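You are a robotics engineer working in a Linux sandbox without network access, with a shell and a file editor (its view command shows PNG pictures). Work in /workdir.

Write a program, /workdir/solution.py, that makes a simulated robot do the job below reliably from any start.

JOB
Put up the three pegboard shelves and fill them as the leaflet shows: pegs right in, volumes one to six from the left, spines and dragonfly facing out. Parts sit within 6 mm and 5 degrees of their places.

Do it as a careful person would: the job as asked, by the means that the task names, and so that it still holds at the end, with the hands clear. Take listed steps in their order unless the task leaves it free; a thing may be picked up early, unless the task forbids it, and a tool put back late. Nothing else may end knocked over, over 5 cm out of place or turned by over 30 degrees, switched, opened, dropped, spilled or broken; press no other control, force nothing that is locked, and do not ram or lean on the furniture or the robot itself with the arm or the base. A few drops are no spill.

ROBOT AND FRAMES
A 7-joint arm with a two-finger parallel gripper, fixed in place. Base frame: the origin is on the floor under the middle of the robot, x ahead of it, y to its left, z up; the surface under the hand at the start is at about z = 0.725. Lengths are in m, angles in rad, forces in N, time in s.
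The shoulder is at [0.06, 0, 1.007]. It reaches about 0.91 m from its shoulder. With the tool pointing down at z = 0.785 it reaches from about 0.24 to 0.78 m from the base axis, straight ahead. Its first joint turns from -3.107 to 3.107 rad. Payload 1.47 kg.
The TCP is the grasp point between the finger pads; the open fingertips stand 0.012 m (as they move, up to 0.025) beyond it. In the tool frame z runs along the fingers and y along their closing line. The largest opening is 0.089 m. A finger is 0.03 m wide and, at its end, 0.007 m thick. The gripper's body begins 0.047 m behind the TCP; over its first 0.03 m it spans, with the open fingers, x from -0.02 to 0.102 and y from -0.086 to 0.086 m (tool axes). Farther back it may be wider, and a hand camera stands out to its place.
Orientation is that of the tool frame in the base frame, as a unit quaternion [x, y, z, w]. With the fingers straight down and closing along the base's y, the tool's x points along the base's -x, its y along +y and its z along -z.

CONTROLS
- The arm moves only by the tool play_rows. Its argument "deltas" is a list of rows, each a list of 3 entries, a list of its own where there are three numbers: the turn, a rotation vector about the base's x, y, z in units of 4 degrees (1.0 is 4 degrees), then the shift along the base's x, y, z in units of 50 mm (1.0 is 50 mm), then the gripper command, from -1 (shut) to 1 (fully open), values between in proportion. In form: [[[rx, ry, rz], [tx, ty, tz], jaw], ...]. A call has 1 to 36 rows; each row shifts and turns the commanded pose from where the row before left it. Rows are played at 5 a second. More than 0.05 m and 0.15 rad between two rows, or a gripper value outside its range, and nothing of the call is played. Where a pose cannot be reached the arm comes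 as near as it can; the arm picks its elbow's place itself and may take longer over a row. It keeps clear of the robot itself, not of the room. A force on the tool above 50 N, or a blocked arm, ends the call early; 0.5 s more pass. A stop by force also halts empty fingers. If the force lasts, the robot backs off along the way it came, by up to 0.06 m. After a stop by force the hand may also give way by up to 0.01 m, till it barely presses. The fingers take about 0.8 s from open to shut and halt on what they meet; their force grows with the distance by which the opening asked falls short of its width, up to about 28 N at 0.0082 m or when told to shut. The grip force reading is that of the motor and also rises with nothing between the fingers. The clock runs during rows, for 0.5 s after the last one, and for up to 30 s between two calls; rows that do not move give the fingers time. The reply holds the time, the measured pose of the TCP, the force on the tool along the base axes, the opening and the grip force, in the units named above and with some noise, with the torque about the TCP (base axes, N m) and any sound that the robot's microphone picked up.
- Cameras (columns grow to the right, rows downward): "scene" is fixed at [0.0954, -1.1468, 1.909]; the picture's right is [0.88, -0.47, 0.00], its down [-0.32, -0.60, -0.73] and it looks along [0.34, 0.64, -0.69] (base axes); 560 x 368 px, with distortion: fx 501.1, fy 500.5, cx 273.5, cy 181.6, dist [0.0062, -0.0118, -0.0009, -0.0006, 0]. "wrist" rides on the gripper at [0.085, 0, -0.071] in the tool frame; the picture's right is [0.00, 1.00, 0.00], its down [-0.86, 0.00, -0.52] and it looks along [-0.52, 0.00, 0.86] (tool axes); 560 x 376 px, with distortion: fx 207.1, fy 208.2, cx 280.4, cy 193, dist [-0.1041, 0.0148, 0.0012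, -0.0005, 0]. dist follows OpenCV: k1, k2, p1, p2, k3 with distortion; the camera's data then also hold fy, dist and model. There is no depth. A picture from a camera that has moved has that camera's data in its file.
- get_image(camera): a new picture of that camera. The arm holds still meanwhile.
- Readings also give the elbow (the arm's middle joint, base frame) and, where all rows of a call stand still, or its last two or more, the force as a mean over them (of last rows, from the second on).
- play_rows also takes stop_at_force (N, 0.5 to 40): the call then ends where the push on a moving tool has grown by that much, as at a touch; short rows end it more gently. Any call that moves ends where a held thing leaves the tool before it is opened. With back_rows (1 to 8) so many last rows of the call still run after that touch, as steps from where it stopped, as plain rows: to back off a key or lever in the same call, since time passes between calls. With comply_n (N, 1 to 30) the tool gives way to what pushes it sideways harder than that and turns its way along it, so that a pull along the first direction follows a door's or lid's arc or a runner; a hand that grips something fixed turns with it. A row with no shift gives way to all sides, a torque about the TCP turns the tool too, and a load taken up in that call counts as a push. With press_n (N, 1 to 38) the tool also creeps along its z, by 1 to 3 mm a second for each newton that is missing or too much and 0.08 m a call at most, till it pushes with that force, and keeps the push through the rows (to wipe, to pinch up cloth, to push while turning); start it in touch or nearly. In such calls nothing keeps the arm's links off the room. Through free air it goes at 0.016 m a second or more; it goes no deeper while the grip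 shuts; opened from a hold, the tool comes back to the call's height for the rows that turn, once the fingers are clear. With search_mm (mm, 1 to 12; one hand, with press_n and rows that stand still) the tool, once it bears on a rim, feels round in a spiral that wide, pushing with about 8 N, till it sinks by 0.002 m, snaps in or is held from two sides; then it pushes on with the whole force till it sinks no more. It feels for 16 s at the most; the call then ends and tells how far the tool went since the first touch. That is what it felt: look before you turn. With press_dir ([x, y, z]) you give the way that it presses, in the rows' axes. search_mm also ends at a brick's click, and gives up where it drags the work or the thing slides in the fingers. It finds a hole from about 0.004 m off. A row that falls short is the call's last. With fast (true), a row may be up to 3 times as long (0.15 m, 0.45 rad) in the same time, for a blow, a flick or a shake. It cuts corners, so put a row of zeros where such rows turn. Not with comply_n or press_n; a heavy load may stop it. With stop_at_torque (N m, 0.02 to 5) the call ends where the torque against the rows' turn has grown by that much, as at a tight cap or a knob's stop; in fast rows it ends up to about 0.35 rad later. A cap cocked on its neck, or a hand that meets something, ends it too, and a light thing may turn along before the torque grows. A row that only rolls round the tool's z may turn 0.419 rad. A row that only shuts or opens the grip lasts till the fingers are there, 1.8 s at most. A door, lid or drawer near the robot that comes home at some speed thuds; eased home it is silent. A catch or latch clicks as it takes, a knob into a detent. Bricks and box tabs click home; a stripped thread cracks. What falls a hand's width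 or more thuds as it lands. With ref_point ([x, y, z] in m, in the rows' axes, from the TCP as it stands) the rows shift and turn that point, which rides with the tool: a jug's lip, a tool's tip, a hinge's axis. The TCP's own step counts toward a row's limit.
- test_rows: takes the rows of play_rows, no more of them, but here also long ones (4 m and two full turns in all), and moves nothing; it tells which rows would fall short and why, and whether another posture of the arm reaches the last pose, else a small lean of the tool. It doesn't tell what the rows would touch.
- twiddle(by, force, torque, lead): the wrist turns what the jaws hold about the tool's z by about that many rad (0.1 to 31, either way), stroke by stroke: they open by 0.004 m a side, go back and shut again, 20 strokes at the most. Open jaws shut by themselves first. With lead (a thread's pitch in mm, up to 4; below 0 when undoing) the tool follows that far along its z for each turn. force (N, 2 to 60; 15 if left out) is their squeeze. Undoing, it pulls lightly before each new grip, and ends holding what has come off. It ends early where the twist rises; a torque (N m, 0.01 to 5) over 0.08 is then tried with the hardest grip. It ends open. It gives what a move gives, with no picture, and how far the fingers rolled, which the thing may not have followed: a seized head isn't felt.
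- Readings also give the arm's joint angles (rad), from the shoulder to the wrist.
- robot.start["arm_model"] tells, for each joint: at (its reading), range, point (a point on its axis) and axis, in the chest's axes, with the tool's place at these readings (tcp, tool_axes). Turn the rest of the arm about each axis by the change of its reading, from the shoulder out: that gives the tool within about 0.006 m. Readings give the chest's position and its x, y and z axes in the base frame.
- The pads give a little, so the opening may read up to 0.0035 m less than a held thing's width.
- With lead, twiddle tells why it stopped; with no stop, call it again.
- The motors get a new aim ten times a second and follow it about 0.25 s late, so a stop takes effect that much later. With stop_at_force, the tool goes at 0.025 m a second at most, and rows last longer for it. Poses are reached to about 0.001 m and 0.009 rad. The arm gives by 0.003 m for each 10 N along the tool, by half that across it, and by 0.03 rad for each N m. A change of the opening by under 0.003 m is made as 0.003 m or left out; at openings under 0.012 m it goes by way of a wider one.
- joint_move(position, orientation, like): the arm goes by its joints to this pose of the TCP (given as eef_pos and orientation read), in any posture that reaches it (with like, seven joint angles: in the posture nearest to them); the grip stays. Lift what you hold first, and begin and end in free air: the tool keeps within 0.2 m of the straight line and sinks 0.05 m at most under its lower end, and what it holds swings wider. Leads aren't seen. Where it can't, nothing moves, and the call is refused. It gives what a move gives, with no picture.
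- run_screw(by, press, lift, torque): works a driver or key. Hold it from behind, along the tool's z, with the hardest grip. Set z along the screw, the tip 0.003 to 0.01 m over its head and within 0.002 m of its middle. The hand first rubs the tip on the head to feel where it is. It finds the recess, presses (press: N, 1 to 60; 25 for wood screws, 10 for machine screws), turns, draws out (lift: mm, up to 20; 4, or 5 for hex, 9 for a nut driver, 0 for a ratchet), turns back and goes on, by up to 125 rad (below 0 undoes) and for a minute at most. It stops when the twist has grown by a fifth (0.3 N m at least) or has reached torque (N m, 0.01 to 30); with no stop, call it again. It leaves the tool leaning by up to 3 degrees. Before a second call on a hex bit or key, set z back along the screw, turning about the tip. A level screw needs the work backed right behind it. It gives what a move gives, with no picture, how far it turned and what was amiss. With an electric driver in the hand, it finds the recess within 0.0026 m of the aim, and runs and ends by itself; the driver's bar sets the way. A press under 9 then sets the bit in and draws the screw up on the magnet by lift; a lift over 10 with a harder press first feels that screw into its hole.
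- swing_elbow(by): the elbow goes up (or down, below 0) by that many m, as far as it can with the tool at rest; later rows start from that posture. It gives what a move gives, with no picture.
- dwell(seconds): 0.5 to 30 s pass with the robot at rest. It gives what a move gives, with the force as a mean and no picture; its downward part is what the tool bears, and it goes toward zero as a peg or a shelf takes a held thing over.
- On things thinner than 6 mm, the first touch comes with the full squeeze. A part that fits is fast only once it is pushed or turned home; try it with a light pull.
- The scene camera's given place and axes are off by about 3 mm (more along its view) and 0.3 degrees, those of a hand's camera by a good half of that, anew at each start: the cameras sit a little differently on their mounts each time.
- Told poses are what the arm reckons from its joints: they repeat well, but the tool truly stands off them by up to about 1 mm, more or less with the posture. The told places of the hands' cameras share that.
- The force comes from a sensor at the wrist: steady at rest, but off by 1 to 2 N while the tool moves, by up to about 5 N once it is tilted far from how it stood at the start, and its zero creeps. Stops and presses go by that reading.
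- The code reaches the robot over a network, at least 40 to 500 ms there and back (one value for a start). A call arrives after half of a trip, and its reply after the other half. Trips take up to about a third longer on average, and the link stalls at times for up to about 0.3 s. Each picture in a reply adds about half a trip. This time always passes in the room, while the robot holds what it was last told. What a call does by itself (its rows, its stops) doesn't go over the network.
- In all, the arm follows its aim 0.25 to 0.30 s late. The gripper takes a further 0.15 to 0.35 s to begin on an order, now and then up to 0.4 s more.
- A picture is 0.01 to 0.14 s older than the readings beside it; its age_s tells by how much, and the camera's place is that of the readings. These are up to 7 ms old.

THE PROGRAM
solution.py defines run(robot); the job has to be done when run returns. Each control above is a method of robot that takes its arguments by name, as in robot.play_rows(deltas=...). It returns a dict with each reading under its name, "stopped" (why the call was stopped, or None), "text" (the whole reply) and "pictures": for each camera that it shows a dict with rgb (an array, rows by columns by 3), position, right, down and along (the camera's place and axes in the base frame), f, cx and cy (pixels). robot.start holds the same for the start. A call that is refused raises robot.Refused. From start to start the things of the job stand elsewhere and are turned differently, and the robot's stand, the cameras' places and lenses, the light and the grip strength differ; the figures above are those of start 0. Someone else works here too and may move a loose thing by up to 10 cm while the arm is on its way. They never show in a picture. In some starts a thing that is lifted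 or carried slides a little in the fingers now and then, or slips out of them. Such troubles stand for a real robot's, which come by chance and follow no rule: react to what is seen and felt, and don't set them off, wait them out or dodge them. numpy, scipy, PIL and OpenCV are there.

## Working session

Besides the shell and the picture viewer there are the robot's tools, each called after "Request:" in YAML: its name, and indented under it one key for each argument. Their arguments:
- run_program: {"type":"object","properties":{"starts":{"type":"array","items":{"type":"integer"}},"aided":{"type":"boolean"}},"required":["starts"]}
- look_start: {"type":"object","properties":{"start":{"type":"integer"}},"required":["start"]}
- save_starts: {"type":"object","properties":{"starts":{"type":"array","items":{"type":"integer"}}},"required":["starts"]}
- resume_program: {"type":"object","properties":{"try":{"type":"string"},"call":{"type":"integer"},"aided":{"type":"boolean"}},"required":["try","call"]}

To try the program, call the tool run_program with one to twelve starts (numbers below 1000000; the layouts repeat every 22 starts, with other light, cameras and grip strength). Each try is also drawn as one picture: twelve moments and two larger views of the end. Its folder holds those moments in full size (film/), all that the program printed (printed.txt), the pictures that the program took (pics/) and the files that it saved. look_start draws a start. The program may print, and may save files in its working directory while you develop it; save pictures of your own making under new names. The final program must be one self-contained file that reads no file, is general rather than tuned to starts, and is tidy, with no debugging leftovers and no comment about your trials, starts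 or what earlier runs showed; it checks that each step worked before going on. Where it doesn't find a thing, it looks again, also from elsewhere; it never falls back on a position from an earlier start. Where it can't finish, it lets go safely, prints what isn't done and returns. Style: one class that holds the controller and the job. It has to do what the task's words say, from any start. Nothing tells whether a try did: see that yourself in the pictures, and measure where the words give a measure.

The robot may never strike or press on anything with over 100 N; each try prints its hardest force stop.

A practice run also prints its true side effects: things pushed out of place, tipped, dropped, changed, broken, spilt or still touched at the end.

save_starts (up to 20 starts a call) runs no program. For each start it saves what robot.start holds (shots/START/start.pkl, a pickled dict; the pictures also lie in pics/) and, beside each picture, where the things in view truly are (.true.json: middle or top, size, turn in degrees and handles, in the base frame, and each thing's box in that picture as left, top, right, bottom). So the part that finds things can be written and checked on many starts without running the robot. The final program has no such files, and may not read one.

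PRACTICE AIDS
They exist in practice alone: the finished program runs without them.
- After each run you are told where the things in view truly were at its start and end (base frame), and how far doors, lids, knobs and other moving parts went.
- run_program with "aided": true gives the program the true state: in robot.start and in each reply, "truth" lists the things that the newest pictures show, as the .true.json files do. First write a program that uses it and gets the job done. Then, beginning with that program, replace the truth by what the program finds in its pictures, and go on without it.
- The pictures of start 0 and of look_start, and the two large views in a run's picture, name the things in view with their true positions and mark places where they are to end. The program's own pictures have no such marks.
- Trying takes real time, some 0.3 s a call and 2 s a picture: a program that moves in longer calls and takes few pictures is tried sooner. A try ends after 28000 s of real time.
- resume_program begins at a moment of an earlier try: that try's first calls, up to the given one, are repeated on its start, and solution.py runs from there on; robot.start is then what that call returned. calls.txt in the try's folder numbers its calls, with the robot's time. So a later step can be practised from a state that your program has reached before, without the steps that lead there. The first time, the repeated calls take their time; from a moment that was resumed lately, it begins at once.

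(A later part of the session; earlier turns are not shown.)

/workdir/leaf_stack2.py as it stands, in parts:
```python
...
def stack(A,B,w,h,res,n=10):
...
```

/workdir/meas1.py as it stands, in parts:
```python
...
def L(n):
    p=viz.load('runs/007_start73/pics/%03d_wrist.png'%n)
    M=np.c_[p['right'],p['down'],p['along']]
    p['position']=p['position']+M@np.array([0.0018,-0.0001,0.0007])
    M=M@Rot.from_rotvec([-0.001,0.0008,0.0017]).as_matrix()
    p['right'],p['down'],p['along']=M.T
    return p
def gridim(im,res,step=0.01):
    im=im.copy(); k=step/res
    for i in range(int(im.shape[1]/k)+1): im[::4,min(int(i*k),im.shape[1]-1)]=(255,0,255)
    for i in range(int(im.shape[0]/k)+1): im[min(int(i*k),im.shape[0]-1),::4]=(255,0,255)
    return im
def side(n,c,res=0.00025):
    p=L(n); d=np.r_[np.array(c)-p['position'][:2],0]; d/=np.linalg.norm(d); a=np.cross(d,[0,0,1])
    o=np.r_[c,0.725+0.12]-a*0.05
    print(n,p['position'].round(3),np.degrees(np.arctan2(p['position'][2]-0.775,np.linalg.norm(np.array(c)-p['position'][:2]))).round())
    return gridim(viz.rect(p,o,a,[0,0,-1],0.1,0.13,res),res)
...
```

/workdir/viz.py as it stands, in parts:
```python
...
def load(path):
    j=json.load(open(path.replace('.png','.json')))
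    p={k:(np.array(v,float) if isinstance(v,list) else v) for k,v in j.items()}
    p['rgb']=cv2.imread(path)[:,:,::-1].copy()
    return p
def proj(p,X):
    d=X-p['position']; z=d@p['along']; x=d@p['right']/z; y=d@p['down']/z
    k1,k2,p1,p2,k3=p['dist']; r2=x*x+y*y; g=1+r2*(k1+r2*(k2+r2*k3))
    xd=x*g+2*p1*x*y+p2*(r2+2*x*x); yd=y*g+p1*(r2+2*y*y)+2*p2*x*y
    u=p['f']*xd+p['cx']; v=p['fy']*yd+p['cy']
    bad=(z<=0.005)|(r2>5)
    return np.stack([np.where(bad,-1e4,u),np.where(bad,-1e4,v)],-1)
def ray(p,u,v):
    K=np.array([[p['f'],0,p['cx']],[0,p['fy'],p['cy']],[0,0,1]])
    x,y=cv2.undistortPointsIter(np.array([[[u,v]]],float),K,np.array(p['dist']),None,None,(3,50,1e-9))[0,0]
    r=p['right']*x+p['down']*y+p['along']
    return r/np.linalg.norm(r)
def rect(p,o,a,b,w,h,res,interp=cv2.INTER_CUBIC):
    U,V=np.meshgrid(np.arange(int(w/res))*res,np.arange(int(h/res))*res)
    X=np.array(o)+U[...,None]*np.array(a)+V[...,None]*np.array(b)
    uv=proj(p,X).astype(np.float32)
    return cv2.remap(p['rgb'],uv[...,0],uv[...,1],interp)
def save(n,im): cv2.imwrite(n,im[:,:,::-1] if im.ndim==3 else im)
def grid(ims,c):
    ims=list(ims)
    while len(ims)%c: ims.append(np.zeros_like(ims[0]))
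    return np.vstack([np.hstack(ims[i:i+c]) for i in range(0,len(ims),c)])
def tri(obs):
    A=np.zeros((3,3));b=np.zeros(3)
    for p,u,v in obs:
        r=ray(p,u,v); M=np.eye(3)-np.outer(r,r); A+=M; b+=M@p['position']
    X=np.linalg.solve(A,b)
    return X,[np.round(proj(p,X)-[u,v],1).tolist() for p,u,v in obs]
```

View /workdir/tmp/m.png

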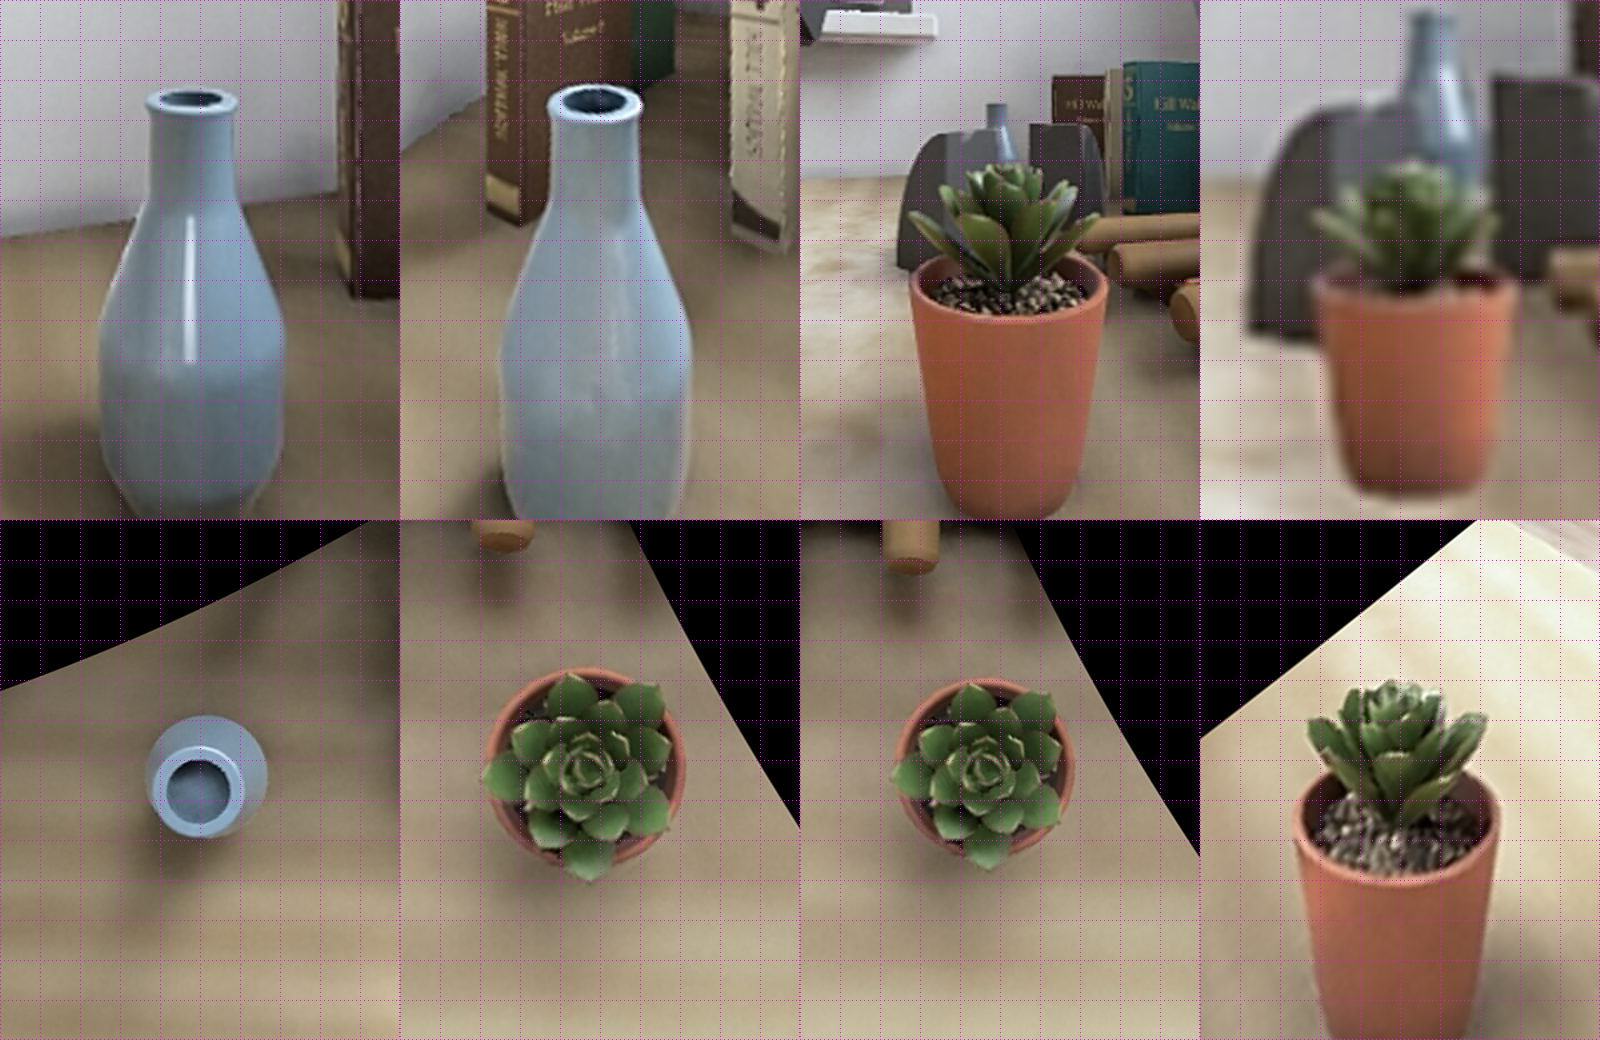

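```bash
cd /workdir
cat > meas2.py <<'E'
from meas1 import *
T=lambda *o: print(viz.tri([(L(n),u,v) for n,u,v in o]))
# frame top corners
T((336,783-560,463-376),(344,1447-1120,545-376))
T((336,783-560,463-376),(344,1353-1120,541-376))
T((336,917-560,394-376),(344,1447-1120,545-376))
T((336,917-560,394-376),(344,1353-1120,541-376))
ims=[]
for n,(u,v) in {336:(297,72),344:(285,125),351:(268,145),284:(298,125),321:(428,135),299:(275,105)}.items():
    im=L(n)['rgb']; u0=max(0,u-80);v0=max(0,v-72)
    c=cv2.resize(im[v0:v0+144,u0:u0+160],None,fx=4,fy=4,interpolation=cv2.INTER_CUBIC); cv2.putText(c,f'{n} {u0},{v0}',(5,20),0,0.6,(255,0,0),2); ims.append(c)
viz.save('tmp/m.png',viz.grid(ims,3))
E
python meas2.py
```

```text
(array([ 0.35983282, -0.27076126,  0.82008194]), [[67.5, -39.4], [-50.8, 9.6]])
(array([ 0.32653505, -0.28025509,  0.81140266]), [[1.6, -0.0], [-1.1, -0.0]])
(array([ 0.39038448, -0.26307629,  0.81168862]), [[-1.0, 0.2], [0.6, 0.3]])
(array([ 0.35973972, -0.25743996,  0.8315102 ]), [[-71.9, -16.0], [39.4, 23.4]])
```

View /workdir/tmp/m.png

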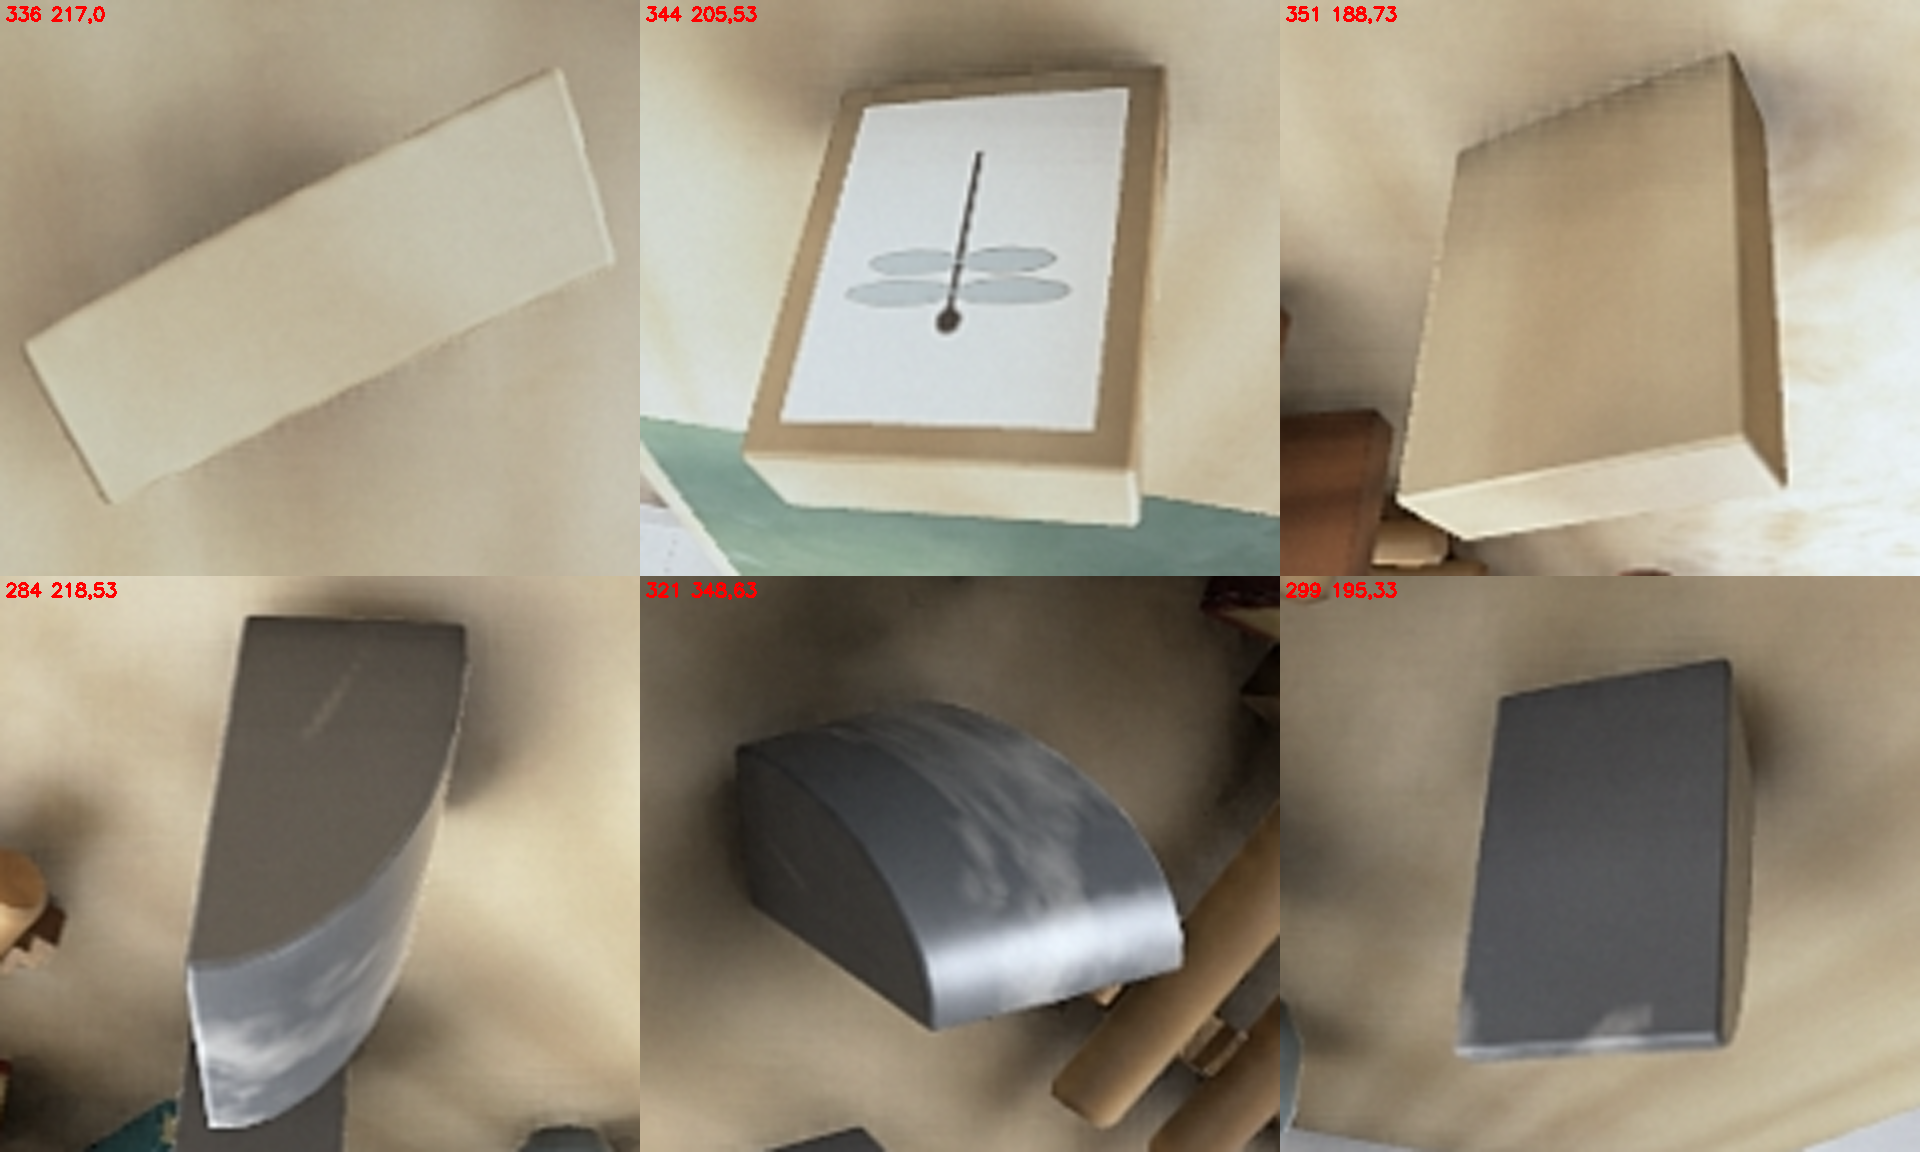

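```bash
cd /workdir && cat > meas3.py <<'E'
from meas1 import *
O={336:(217,0,0,0),344:(205,53,640,0),351:(188,73,1280,0),284:(218,53,0,576),321:(348,63,640,576),299:(195,33,1280,576)}
def P(n,x,y): u0,v0,ox,oy=O[n]; return (L(n),u0+(x-ox+0.5)/4-0.5,v0+(y-oy+0.5)/4-0.5)
def onz(o,z): p,u,v=o; r=viz.ray(p,u,v); return p['position']+r*(z-p['position'][2])/r[2]
a,e=viz.tri([P(336,24,348),P(344,745,458),P(351,1787,487)]);print(a,e)
b,e=viz.tri([P(336,558,68),P(344,1137,468),P(351,1462,540)]);print(b,e)
c,e=viz.tri([P(336,614,263),P(344,1140,524),P(351,1398,496)]);print(c,e)
d,e=viz.tri([P(336,110,505),P(344,795,503),P(351,1744,433)]);print(d,e)
print(np.linalg.norm(a-b),np.linalg.norm(c-d),np.linalg.norm(b-c),np.linalg.norm(a-d))
ey=(b-a)/np.linalg.norm(b-a); ey[2]=0
im1=gridim(viz.rect(L(344),np.r_[a[:2],0.825]-ey*0.02,ey,[0,0,-1],0.1,0.11,0.0002),0.0002)
# bookend
p1=onz(P(284,246,618),0.725);p2=onz(P(284,466,625),0.725);print(p1,p2,np.linalg.norm(p1-p2))
ey=(p2-p1)/np.linalg.norm(p2-p1)
im2=gridim(viz.rect(L(284),p1+[0,0,0.1]-ey*0.02,ey,[0,0,-1],0.1,0.11,0.0002),0.0002)
for t in np.linspace(0,np.pi/2,30): cv2.circle(im2,(int((0.02+0.04*np.cos(t))/0.0002),int((0.1-0.08*np.sin(t))/0.0002)),2,(0,255,0),-1)
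p1=onz(P(299,1500,698),0.725);p2=onz(P(299,1730,660),0.725);print(p1,p2,np.linalg.norm(p1-p2))
viz.save('tmp/m.png',np.hstack([im1,im2]))
# window sill
print(viz.tri([(L(314),872-560,237),(L(351),294,1048-752),(L(299),657-560,1378-1128),(L(269),1058-560,1040-752)]))
print(viz.tri([(L(314),872-560,233),(L(299),657-560,1376-1128)]))
E
python meas3.py
```

```text
[ 0.32583403 -0.28027933  0.81267786] [[-0.0, 0.9], [-0.4, -0.6], [-0.6, 0.5]]
[ 0.39090778 -0.26249285  0.81224483] [[1.4, -0.4], [-0.3, 0.2], [0.6, -0.4]]
[ 0.39611857 -0.28314861  0.81190897] [[0.4, 0.3], [-0.5, -0.8], [-0.4, 0.5]]
[ 0.33147825 -0.30036447  0.8122642 ] [[0.8, 0.4], [-0.5, -0.4], [-0.1, 0.4]]
0.0674621281584491 0.06689456218722338 0.02130552839421241 0.020867232152532757
[0.40586695 0.16541889 0.725     ] [0.37951103 0.19449027 0.725     ] 0.03924002065364316
[0.44029559 0.1964005  0.725     ] [0.40453832 0.16532154 0.725     ] 0.04737598938480936
(array([ 0.39276361, -0.10231212,  0.8459102 ]), [[-10312.0, -10237.0], [-22.9, -28.4], [-10097.0, -10250.0], [-10498.0, -10288.0]])
(array([ 0.37087017, -0.26201306,  0.81246608]), [[-10312.0, -10233.0], [-10097.0, -10248.0]])
```

View /workdir/tmp/m.png

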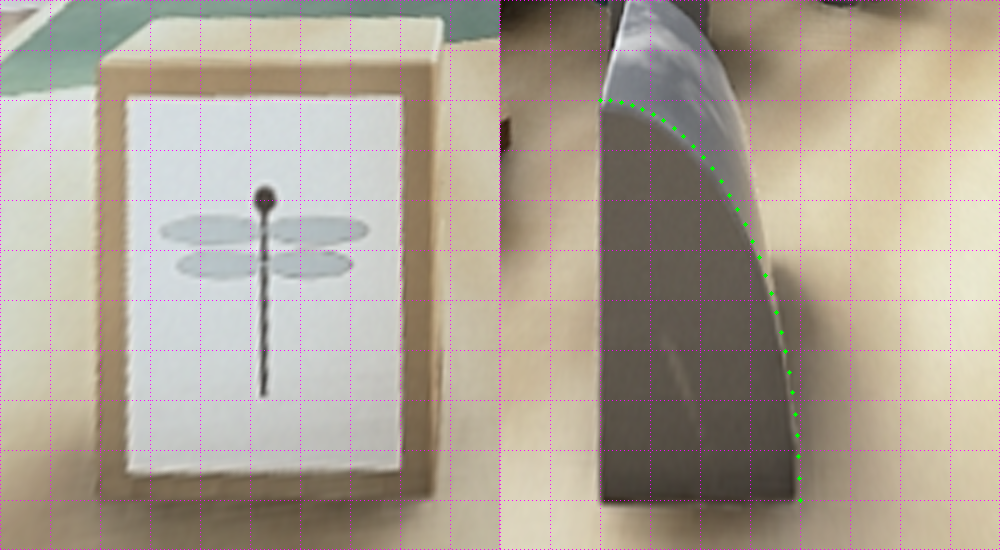

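```bash
cd /workdir && python - <<'E'
from meas1 import *
print(viz.tri([(L(314),872-560,237),(L(351),294,1048-752),(L(269),1058-560,1040-752)]))
ims=[]
for n in (314,299,269,351):
    ims.append(viz.rect(L(n),[0.0,0.446,1.2],[1,0,0],[0,0,-1],0.9,0.5,0.0012))
viz.save('tmp/m2.png',viz.grid([gridim(i,0.0012,0.05) for i in ims],2))
E
```

```text
(array([0.42245042, 0.46729174, 0.90443258]), [[-0.7, -2.0], [-0.2, -0.7], [4.5, 9.6]])
```

```bash
cd /workdir
cat > fuse0.py <<'E'
import viz,cv2,numpy as np,glob,sys,warnings
warnings.simplefilter('ignore')
DY={}
for d,l in {0:(0,1,14,19,21),.05:(2,4,7,9,13),-.05:(5,6,8,10,11,12,15,16,18),-.1:(3,17,20)}.items():
    for s in l: DY[s]=d
def views(s): return [viz.load(f) for f in sorted(glob.glob(f'runs/008_start{s}/pics/*_wrist.png'))[5:]]
def fuse(vs,z,dy,res=0.002):
    U,V=np.meshgrid(np.arange(500),np.arange(330))
    X=np.stack([0.88-V*res,dy+0.5-U*res,np.full(U.shape,z)],-1)
    st=[]
    for p in vs:
        uv=viz.proj(p,X).astype(np.float32)
        im=cv2.remap(p['rgb'],uv[...,0],uv[...,1],cv2.INTER_LINEAR).astype(np.float32)
        ok=(uv[...,0]>1)&(uv[...,0]<558)&(uv[...,1]>1)&((uv[...,1]<226)|((uv[...,1]<330)&(abs(uv[...,0]-280)<60)))
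        d=X-p['position']; ok&=np.hypot(d[...,0],d[...,1])<-d[...,2]*1.1
        im[~ok]=np.nan; st.append(im)
    return np.nan_to_num(np.nanmedian(st,0)).astype(np.uint8)
ims=[]
for s in map(int,sys.argv[1:]):
    vs=views(s)
    ims+=[fuse(vs,z,DY[s]) for z in (0.853,0.813,0.765)]
viz.save('tmp/m.png',viz.grid(ims,3))
E
python fuse0.py 1 3 5 8
```

```text
(no output)
```

View /workdir/tmp/m.png

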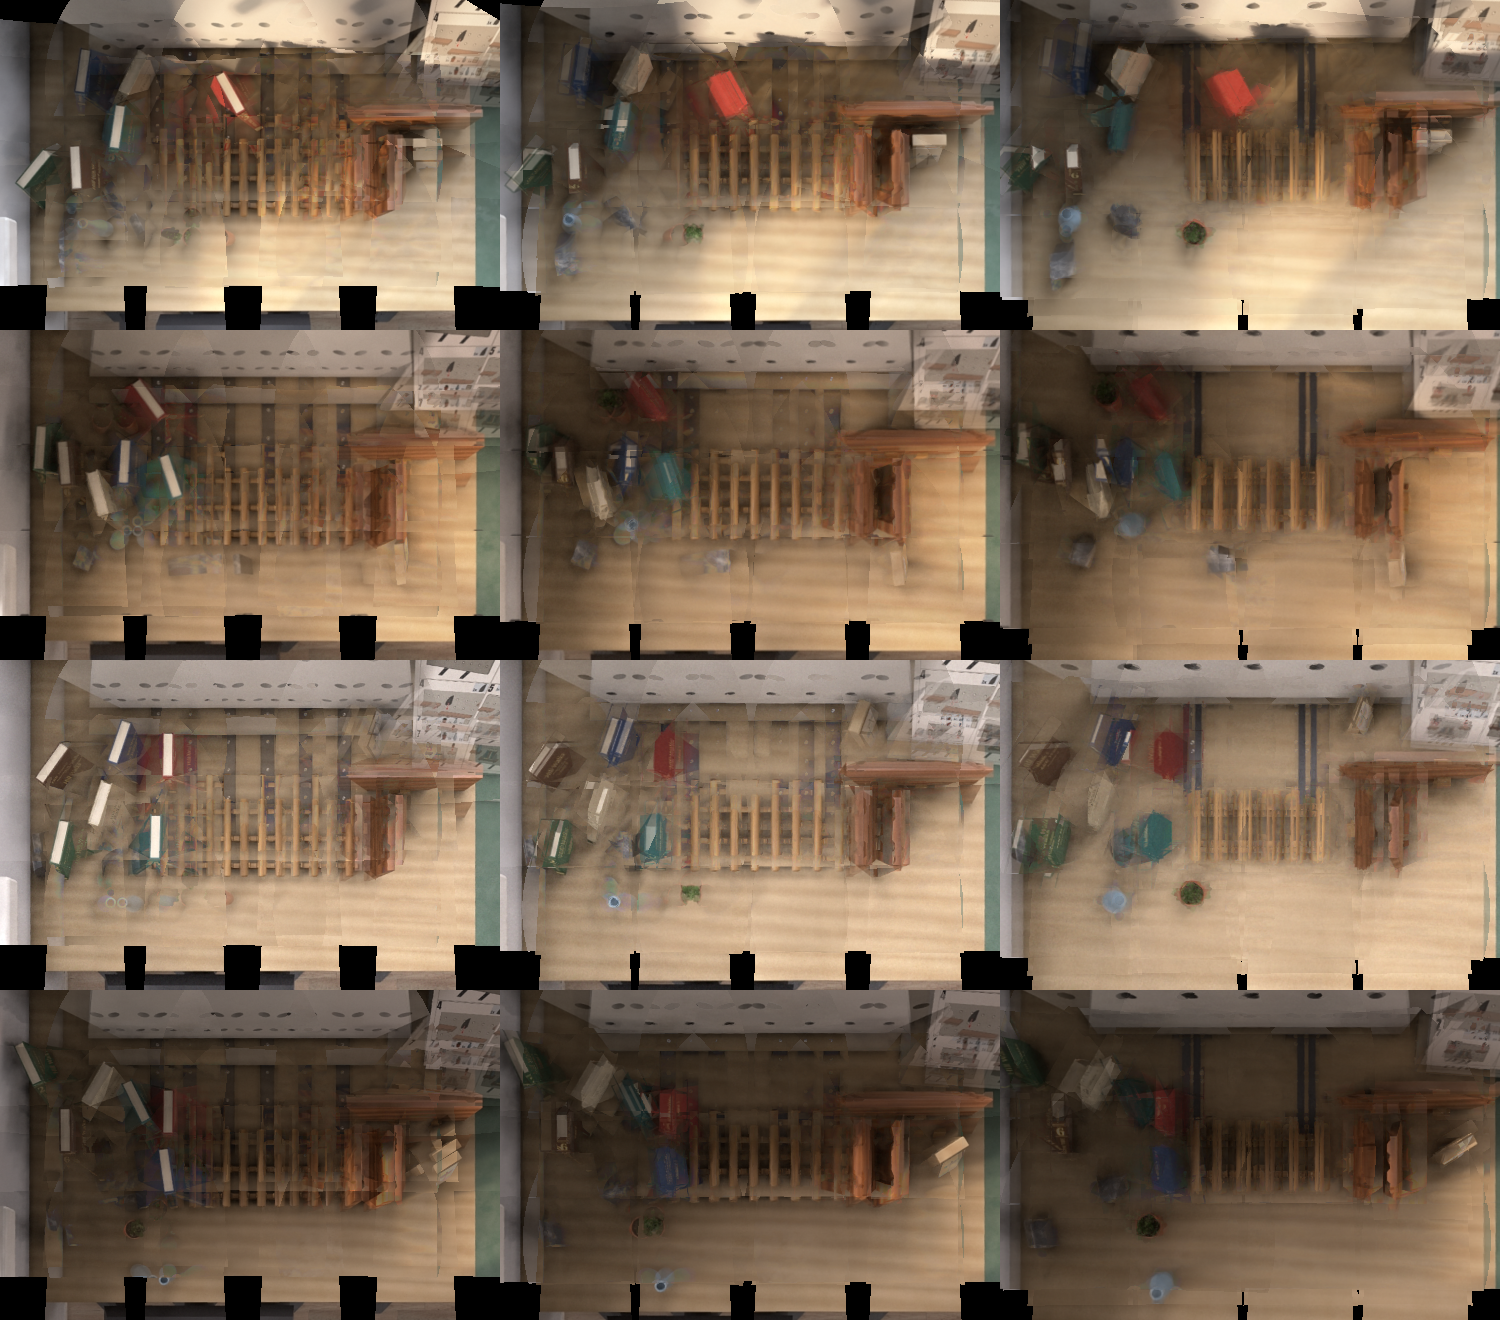

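```bash
mkdir -p /workdir/src && cd /workdir && cat > src/a_head.py <<'E'
"""Puts up three pegboard shelves and fills them as the leaflet shows.

Everything is found with the wrist camera by fitting edge models of the parts.
Motions are planned against a world of boxes, and each step is checked by eye
or by touch before the next one begins.

A pose is a 4x4 matrix. A box is a pose whose last row holds its half sizes.
A part's own frame lies at its middle and matches the pegboard's frame when
the part is in its place: x into the pegboard, y to the left, z up.
"""
import itertools
from types import SimpleNamespace as Record

import cv2
import numpy as np
from scipy.optimize import linear_sum_assignment
from scipy.spatial.transform import Rotation

MM = 0.001
DEG = np.pi / 180
TABLE = 0.725
EX, EY, EZ = np.eye(3)


def unit(v):
    return v / (np.linalg.norm(v, axis=-1, keepdims=True) + 1e-12)


def shift(x=0.0, y=0.0, z=0.0):
    T = np.eye(4)
    T[:3, 3] = x if np.ndim(x) else (x, y, z)
    return T


def turn(rotvec):
    T = np.eye(4)
    T[:3, :3] = Rotation.from_rotvec(rotvec).as_matrix()
    return T


def inverse(T):
    out = np.eye(4)
    out[:3, :3] = T[:3, :3].T
    out[:3, 3] = -T[:3, :3].T @ T[:3, 3]
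    return out


def twisted(T, twist):
    """The pose shifted by twist[:3] and turned about its origin by twist[3:]."""
    out = turn(twist[3:]) @ T
    out[:3, 3] = T[:3, 3] + twist[:3]
    return out


def twist_between(A, B):
    return np.r_[B[:3, 3] - A[:3, 3], Rotation.from_matrix(B[:3, :3] @ A[:3, :3].T).as_rotvec()]


def carried(T, points):
    return points @ T[:3, :3].T + T[:3, 3]


def heading(T):
    return np.arctan2(T[1, 0], T[0, 0])


def slant(tilt, yaw=0.0):
    """The tool leaning from straight down toward the yaw, camera on the far side."""
    return turn(EZ * yaw) @ turn(-EY * tilt) @ np.diag([1.0, -1.0, -1.0, 1.0])


def boxes_mm(*spans):
    """Boxes from rows of x0, x1, y0, y1, z0, z1 in mm."""
    spans = np.array(spans, float).reshape(-1, 3, 2) * MM
    out = np.tile(np.eye(4), (len(spans), 1, 1))
    out[:, :3, 3] = spans.mean(2)
    out[:, 3, :3] = np.abs(np.diff(spans)[..., 0]) / 2
    return out


def posed(T, boxes):
    """The boxes carried to a pose, or to each of a stack of poses."""
    T = T[..., None, :, :]
    out = np.empty(np.broadcast_shapes(T.shape, boxes.shape))
    out[..., :3, :] = T[..., :3, :3] @ boxes[..., :3, :]
    out[..., :3, 3] += T[..., :3, 3]
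    out[..., 3, :] = boxes[..., 3, :]
    return out


def corners(box):
    return carried(box, np.array(list(itertools.product((-1, 1), repeat=3))) * box[3, :3])


def box_gaps(first, second, far=0.05):
    """For each box of second, its least distance from the boxes of first, up to far."""
    first = first.reshape(-1, 4, 4)
    offset = np.einsum('bji,abj->abi', second[:, :3, :3], first[:, None, :3, 3] - second[:, :3, 3])
    rough = np.linalg.norm(np.maximum(np.abs(offset) - second[:, 3, :3], 0), axis=2)
    a, b = np.nonzero(rough - np.linalg.norm(first[:, 3, :3], axis=1)[:, None] < far)
    t, ha, hb = offset[a, b], first[a, 3, :3], second[b, 3, :3]
    R = second[b, :3, :3].transpose(0, 2, 1) @ first[a, :3, :3]
    A = np.abs(R)
    along_b = np.abs(t) - hb - np.einsum('nij,nj->ni', A, ha)
    along_a = np.abs(np.einsum('nij,ni->nj', R, t)) - ha - np.einsum('nij,ni->nj', A, hb)
    u, v = [1, 2, 0], [2, 0, 1]
    across = (np.abs(t[:, v, None] * R[:, u] - t[:, u, None] * R[:, v])
              - hb[:, u, None] * A[:, v] - hb[:, v, None] * A[:, u]
              - ha[:, None, u] * A[:, :, v] - ha[:, None, v] * A[:, :, u] - 1e-6)
    across /= np.sqrt(np.maximum(1 - R * R, 1e-6))
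    gap = across.max((1, 2), initial=-1)
    for along in (along_a, along_b):
        apart = np.linalg.norm(np.maximum(along, 0), axis=1)
        gap = np.maximum(gap, np.where(apart > 0, apart, along.max(1, initial=-1)))
    out = np.full(len(second), far)
    np.minimum.at(out, b, gap)
    return out


def hidden(eye, points, boxes):
    """Which of the points lie behind one of the boxes as seen from the eye."""
    origin = np.einsum('bji,bj->bi', boxes[:, :3, :3], eye - boxes[:, :3, 3])[:, None]
    ray = (points - eye) @ boxes[:, :3, :3] + 1e-12
    reach = boxes[:, None, 3, :3] / np.abs(ray)
    enter, leave = (-origin / ray - reach).max(2), (-origin / ray + reach).min(2)
    return ((enter < leave) & (enter < 0.99) & (enter > 0)).any(0)


def edge(a, b, n1, n2, smooth=False, step=6.0):
    """Samples of an edge given in mm: point, direction, two face normals, smoothness."""
    a, b = np.array(a, float), np.array(b, float)
    count = max(1, int(round(np.linalg.norm(b - a) / step)))
    points = a + (np.arange(count)[:, None] + 0.5) / count * (b - a)
    return np.c_[points * MM, np.tile(np.r_[unit(b - a), n1, n2, smooth], (count, 1))]


def outline(points, normal, step=6.0):
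    """Edge samples of a closed figure drawn on a face."""
    return np.vstack([edge(a, b, normal, normal, step=step) for a, b in zip(points, np.roll(points, -1, 0))])


def prism(profile, depth, step=6.0):
    """Edge samples of a profile (y, z; anticlockwise) drawn out along x."""
    ring = np.c_[np.zeros(len(profile)), profile]
    ahead = np.roll(ring, -1, 0)
    normals = unit(np.cross(ahead - ring, EX))
    end, parts = EX * depth / 2, []
    for a, b, n, before in zip(ring, ahead, normals, np.roll(normals, 1, 0)):
        parts.append(edge(a - end, a + end, n, before, n @ before > 0.9, step))
        parts += [edge(a + side * end, b + side * end, n, side * EX, step=step) for side in (-1, 1)]
    return np.vstack(parts)


def cuboid(x, y, z, step=6.0):
    return prism(np.array([(-y, -z), (y, -z), (y, z), (-y, z)]) / 2, x, step)


def lathe(profile, sides=24):
    """Edge samples of a profile (radius, z; from the foot up) turned about z."""
    profile = np.array(profile, float)
    slopes = unit(np.diff(profile, axis=0))
    half, parts = np.pi / sides, []

    def at(angle, radius, z):
        return np.array([radius * np.cos(angle), radius * np.sin(angle), z])

    for angle, k in itertools.product(np.arange(sides) * 2 * half, range(1, len(slopes))):
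        (dr0, dz0), (dr, dz) = slopes[k - 1], slopes[k]
        parts.append(edge(at(angle - half, *profile[k]), at(angle + half, *profile[k]),
                          at(angle, dz0, -dr0), at(angle, dz, -dr), dr0 * dr + dz0 * dz > 0.7, 20))
        if abs(dz) > 0.1:
            parts.append(edge(at(angle, *profile[k]), at(angle, *profile[k + 1]),
                              at(angle - half, dz, -dr), at(angle + half, dz, -dr), True, 4))
    return np.vstack(parts)


def circle(radius, count):
    angles = np.arange(count) * 2 * np.pi / count
    return radius * np.c_[np.cos(angles), np.sin(angles)]


def grid_mm(xs, ys, zs):
    return np.array(list(itertools.product(xs, ys, zs)), float) * MM


def part_kind(size, edges, **more):
    x, y, z = np.array(size) / 2
    return Record(half=np.array([x, y, z]) * MM, box=boxes_mm((-x, x, -y, y, -z, z)), edges=edges, **more)


def board_kind(length, groove):
    notch = [(-11, -8), (-6, -3), (6, -3), (11, -8)]
    profile = [(y + dy, z) for y in (-groove, groove) for dy, z in notch]
    profile += [(length / 2, -8), (length / 2, 8), (-length / 2, 8), (-length / 2, -8)]
    return part_kind((105, length, 16), prism(np.array(profile, float), 105, 8), groove=groove * MM)


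QUARTER = np.linspace(0, np.pi / 2, 15)
KINDS = {
    'peg': part_kind((147, 19, 19), np.vstack([prism(circle(9.5, 24), 139, 8)[:0], prism(circle(9.5, 24), 145, 8)])),
    'short board': board_kind(150, 40),
    'long board': board_kind(290, 120),
    'book': part_kind((90, 22, 130), np.vstack([
        cuboid(90, 22, 130, 8), outline([(-42.5, -9, 63), (43, -9, 63), (43, 9, 63), (-42.5, 9, 63)], EZ, 4)])),
    'bookend': part_kind((48, 40, 80), prism(
        np.vstack([(-20, -40), np.c_[40 * np.cos(QUARTER) - 20, 80 * np.sin(QUARTER) - 40]]), 48, 5)),
    'frame': part_kind((22, 68, 88), np.vstack([
        cuboid(22, 68, 88, 5),
        outline([(-11, -27.5, -37.5), (-11, 27.5, -37.5), (-11, 27.5, 37.5), (-11, -27.5, 37.5)], -EX)])),
    'vase': part_kind((46, 46, 95), lathe([(0, -47.5), (16.5, -47.5), (22.7, -34), (23, -10), (10.7, 22),
                                           (10.7, 43), (11.5, 47), (8, 47.5), (0, 0)])),
    'plant': part_kind((49, 49, 80), lathe([(0, -40), (18.5, -40), (24.7, 10), (0, 10)])),
}

HOLE_ROWS = 85 + 80 * np.arange(3)
HOLE_COLUMNS = 80 * np.arange(8) - 280
PEGBOARD_EDGES = np.vstack([outline(np.c_[np.zeros(12), circle(10.2, 12) + (y, z)], -EX)
                            for y in HOLE_COLUMNS for z in HOLE_ROWS])
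E
rm NOTES_tmp; python - <<'E'
import json
p=json.load(open('/workdir/runs/008_start0/pics/002_wrist.json'));print(p)
import pickle
s=pickle.load(open('/workdir/shots/0/start.pkl','rb'))
print({k:(v if k not in('pictures','text','truth') else '...') for k,v in s.items()})
print({k:(v if k!='rgb' else '') for k,v in s['pictures']['wrist'].items()})
E
grep -h "peg" shots/*/pics/000_scene.true.json | python -c "
import sys,re,collections
t=sys.stdin.read()
print(collections.Counter(re.findall(r'\"name\": \"([^\"]*)\", \"centre\": \[[^\]]*\], \"size\": (\[[^\]]*\])',t)))"
```

```text
{'position': [0.5016, 0.0001, 1.2], 'right': [-0.0042, -1.0, 0.0003], 'down': [-0.8759, 0.0036, -0.4824], 'along': [0.4824, -0.0022, -0.8759], 'f': 207.1, 'cx': 280.4, 'cy': 193.0, 'fy': 208.2, 'dist': [-0.1041, 0.0148, 0.0012, -0.0005, 0], 'model': 'radial', 'age_s': 0.042}
{'stopped': None, 'text': '...', 'time_s': 0.0, 'eef_pos': [0.391, -0.028, 1.1621], 'orientation': [-0.001, 1.0, 0.0, 0.0], 'wrist_force': [0.0, 0.0, 0.0], 'moment': [0.0, 0.0, 0.0], 'gripper_width': 0.0889, 'gripper_force': 0.1, 'joint angles': [1.316, -0.82, -0.749, 1.85, -0.555, 1.902, -2.592], 'elbow': [0.047, -0.1912, 1.2351], 'chest position': [-0.0001, -0.0001, 1.0071], 'chest axes': [[1.0, 0.0004, 0.0], [-0.0004, 1.0, 0.0], [0.0, 0.0, 1.0]], 'pictures': '...', 'arm_model': {'at': [1.31528, -0.82065, -0.74944, 1.8504, -0.55554, 1.90293, -2.59269], 'range': [[-3.05433, 3.05433], [-2.02458, 2.05949], [-3.05433, 3.05433], [-0.05236, 3.15905], [-3.05433, 3.05433], [-1.65806, 3.10669], [-3.05433, 3.05433]], 'point': [[0.06, 0.0, 0.0], [0.06, 0.0, 0.0], [0.0058, -0.2074, 0.1998], [0.047, -0.1911, 0.2279], [0.3261, -0.068, 0.402], [0.3261, -0.068, 0.402], [0.3909, -0.0282, 0.305]], 'axis': [[0.0, 0.0, 1.0], [-0.9675, 0.2528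, 0.0], [-0.1849, -0.7078, 0.6818], [-0.5909, 0.6344, 0.4984], [0.8058, 0.4939, 0.3266], [-0.5226, 0.8526, -0.0001], [0.0005, 0.0003, -1.0]], 'slides': [False, False, False, False, False, False, False], 'tcp': [0.391, -0.0282, 0.1552], 'tool_axes': [[-1.0, -0.0009, -0.0005], [-0.0009, 1.0, 0.0002], [0.0005, 0.0003, -1.0]]}}
{'position': array([ 0.3069, -0.0282,  1.2327]), 'right': array([-0.e+00,  1.e+00,  5.e-04]), 'down': array([ 8.553e-01, -2.000e-04,  5.181e-01]), 'along': array([ 5.181e-01,  4.000e-04, -8.553e-01]), 'f': 207.1, 'cx': 280.4, 'cy': 193.0, 'fy': 208.2, 'dist': array([-0.1041,  0.0148,  0.0012, -0.0005,  0.    ]), 'model': 'radial', 'age_s': 0.035, 'rgb': ''}
Counter({('oak peg', '[0.019, 0.019, 0.147]'): 192, ('short walnut board', '[0.15, 0.105, 0.016]'): 64, ('long walnut board', '[0.29, 0.105, 0.016]'): 32, ('blue pocket volume', '[0.022, 0.09, 0.13]'): 32, ('green pocket volume', '[0.022, 0.09, 0.13]'): 32, ('red pocket volume', '[0.022, 0.09, 0.13]'): 32, ('cream pocket volume', '[0.022, 0.09, 0.13]'): 32, ('teal pocket volume', '[0.022, 0.09, 0.13]'): 32, ('brown pocket volume', '[0.022, 0.09, 0.13]'): 32, ('small black bookend', '[0.04, 0.048, 0.08]'): 32})
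```

```bash
cd /workdir && python - <<'E'
from meas1 import *
ims=[]
for n in (183,191,277,307):
    p=L(n); print(n,p['position'])
    ims.append(gridim(viz.rect(p,[0.46,0.18,0.746],[1,0,0],[0,-1,0],0.18,0.1,0.0002),0.0002))
viz.save('tmp/m.png',viz.grid(ims,2))
E
```

```text
183 [0.54999146 0.02962226 0.86862672]
191 [ 0.38897349 -0.0277028   0.82123523]
277 [0.50946395 0.25989755 0.92844014]
307 [0.4079989  0.03924615 0.91765296]
```

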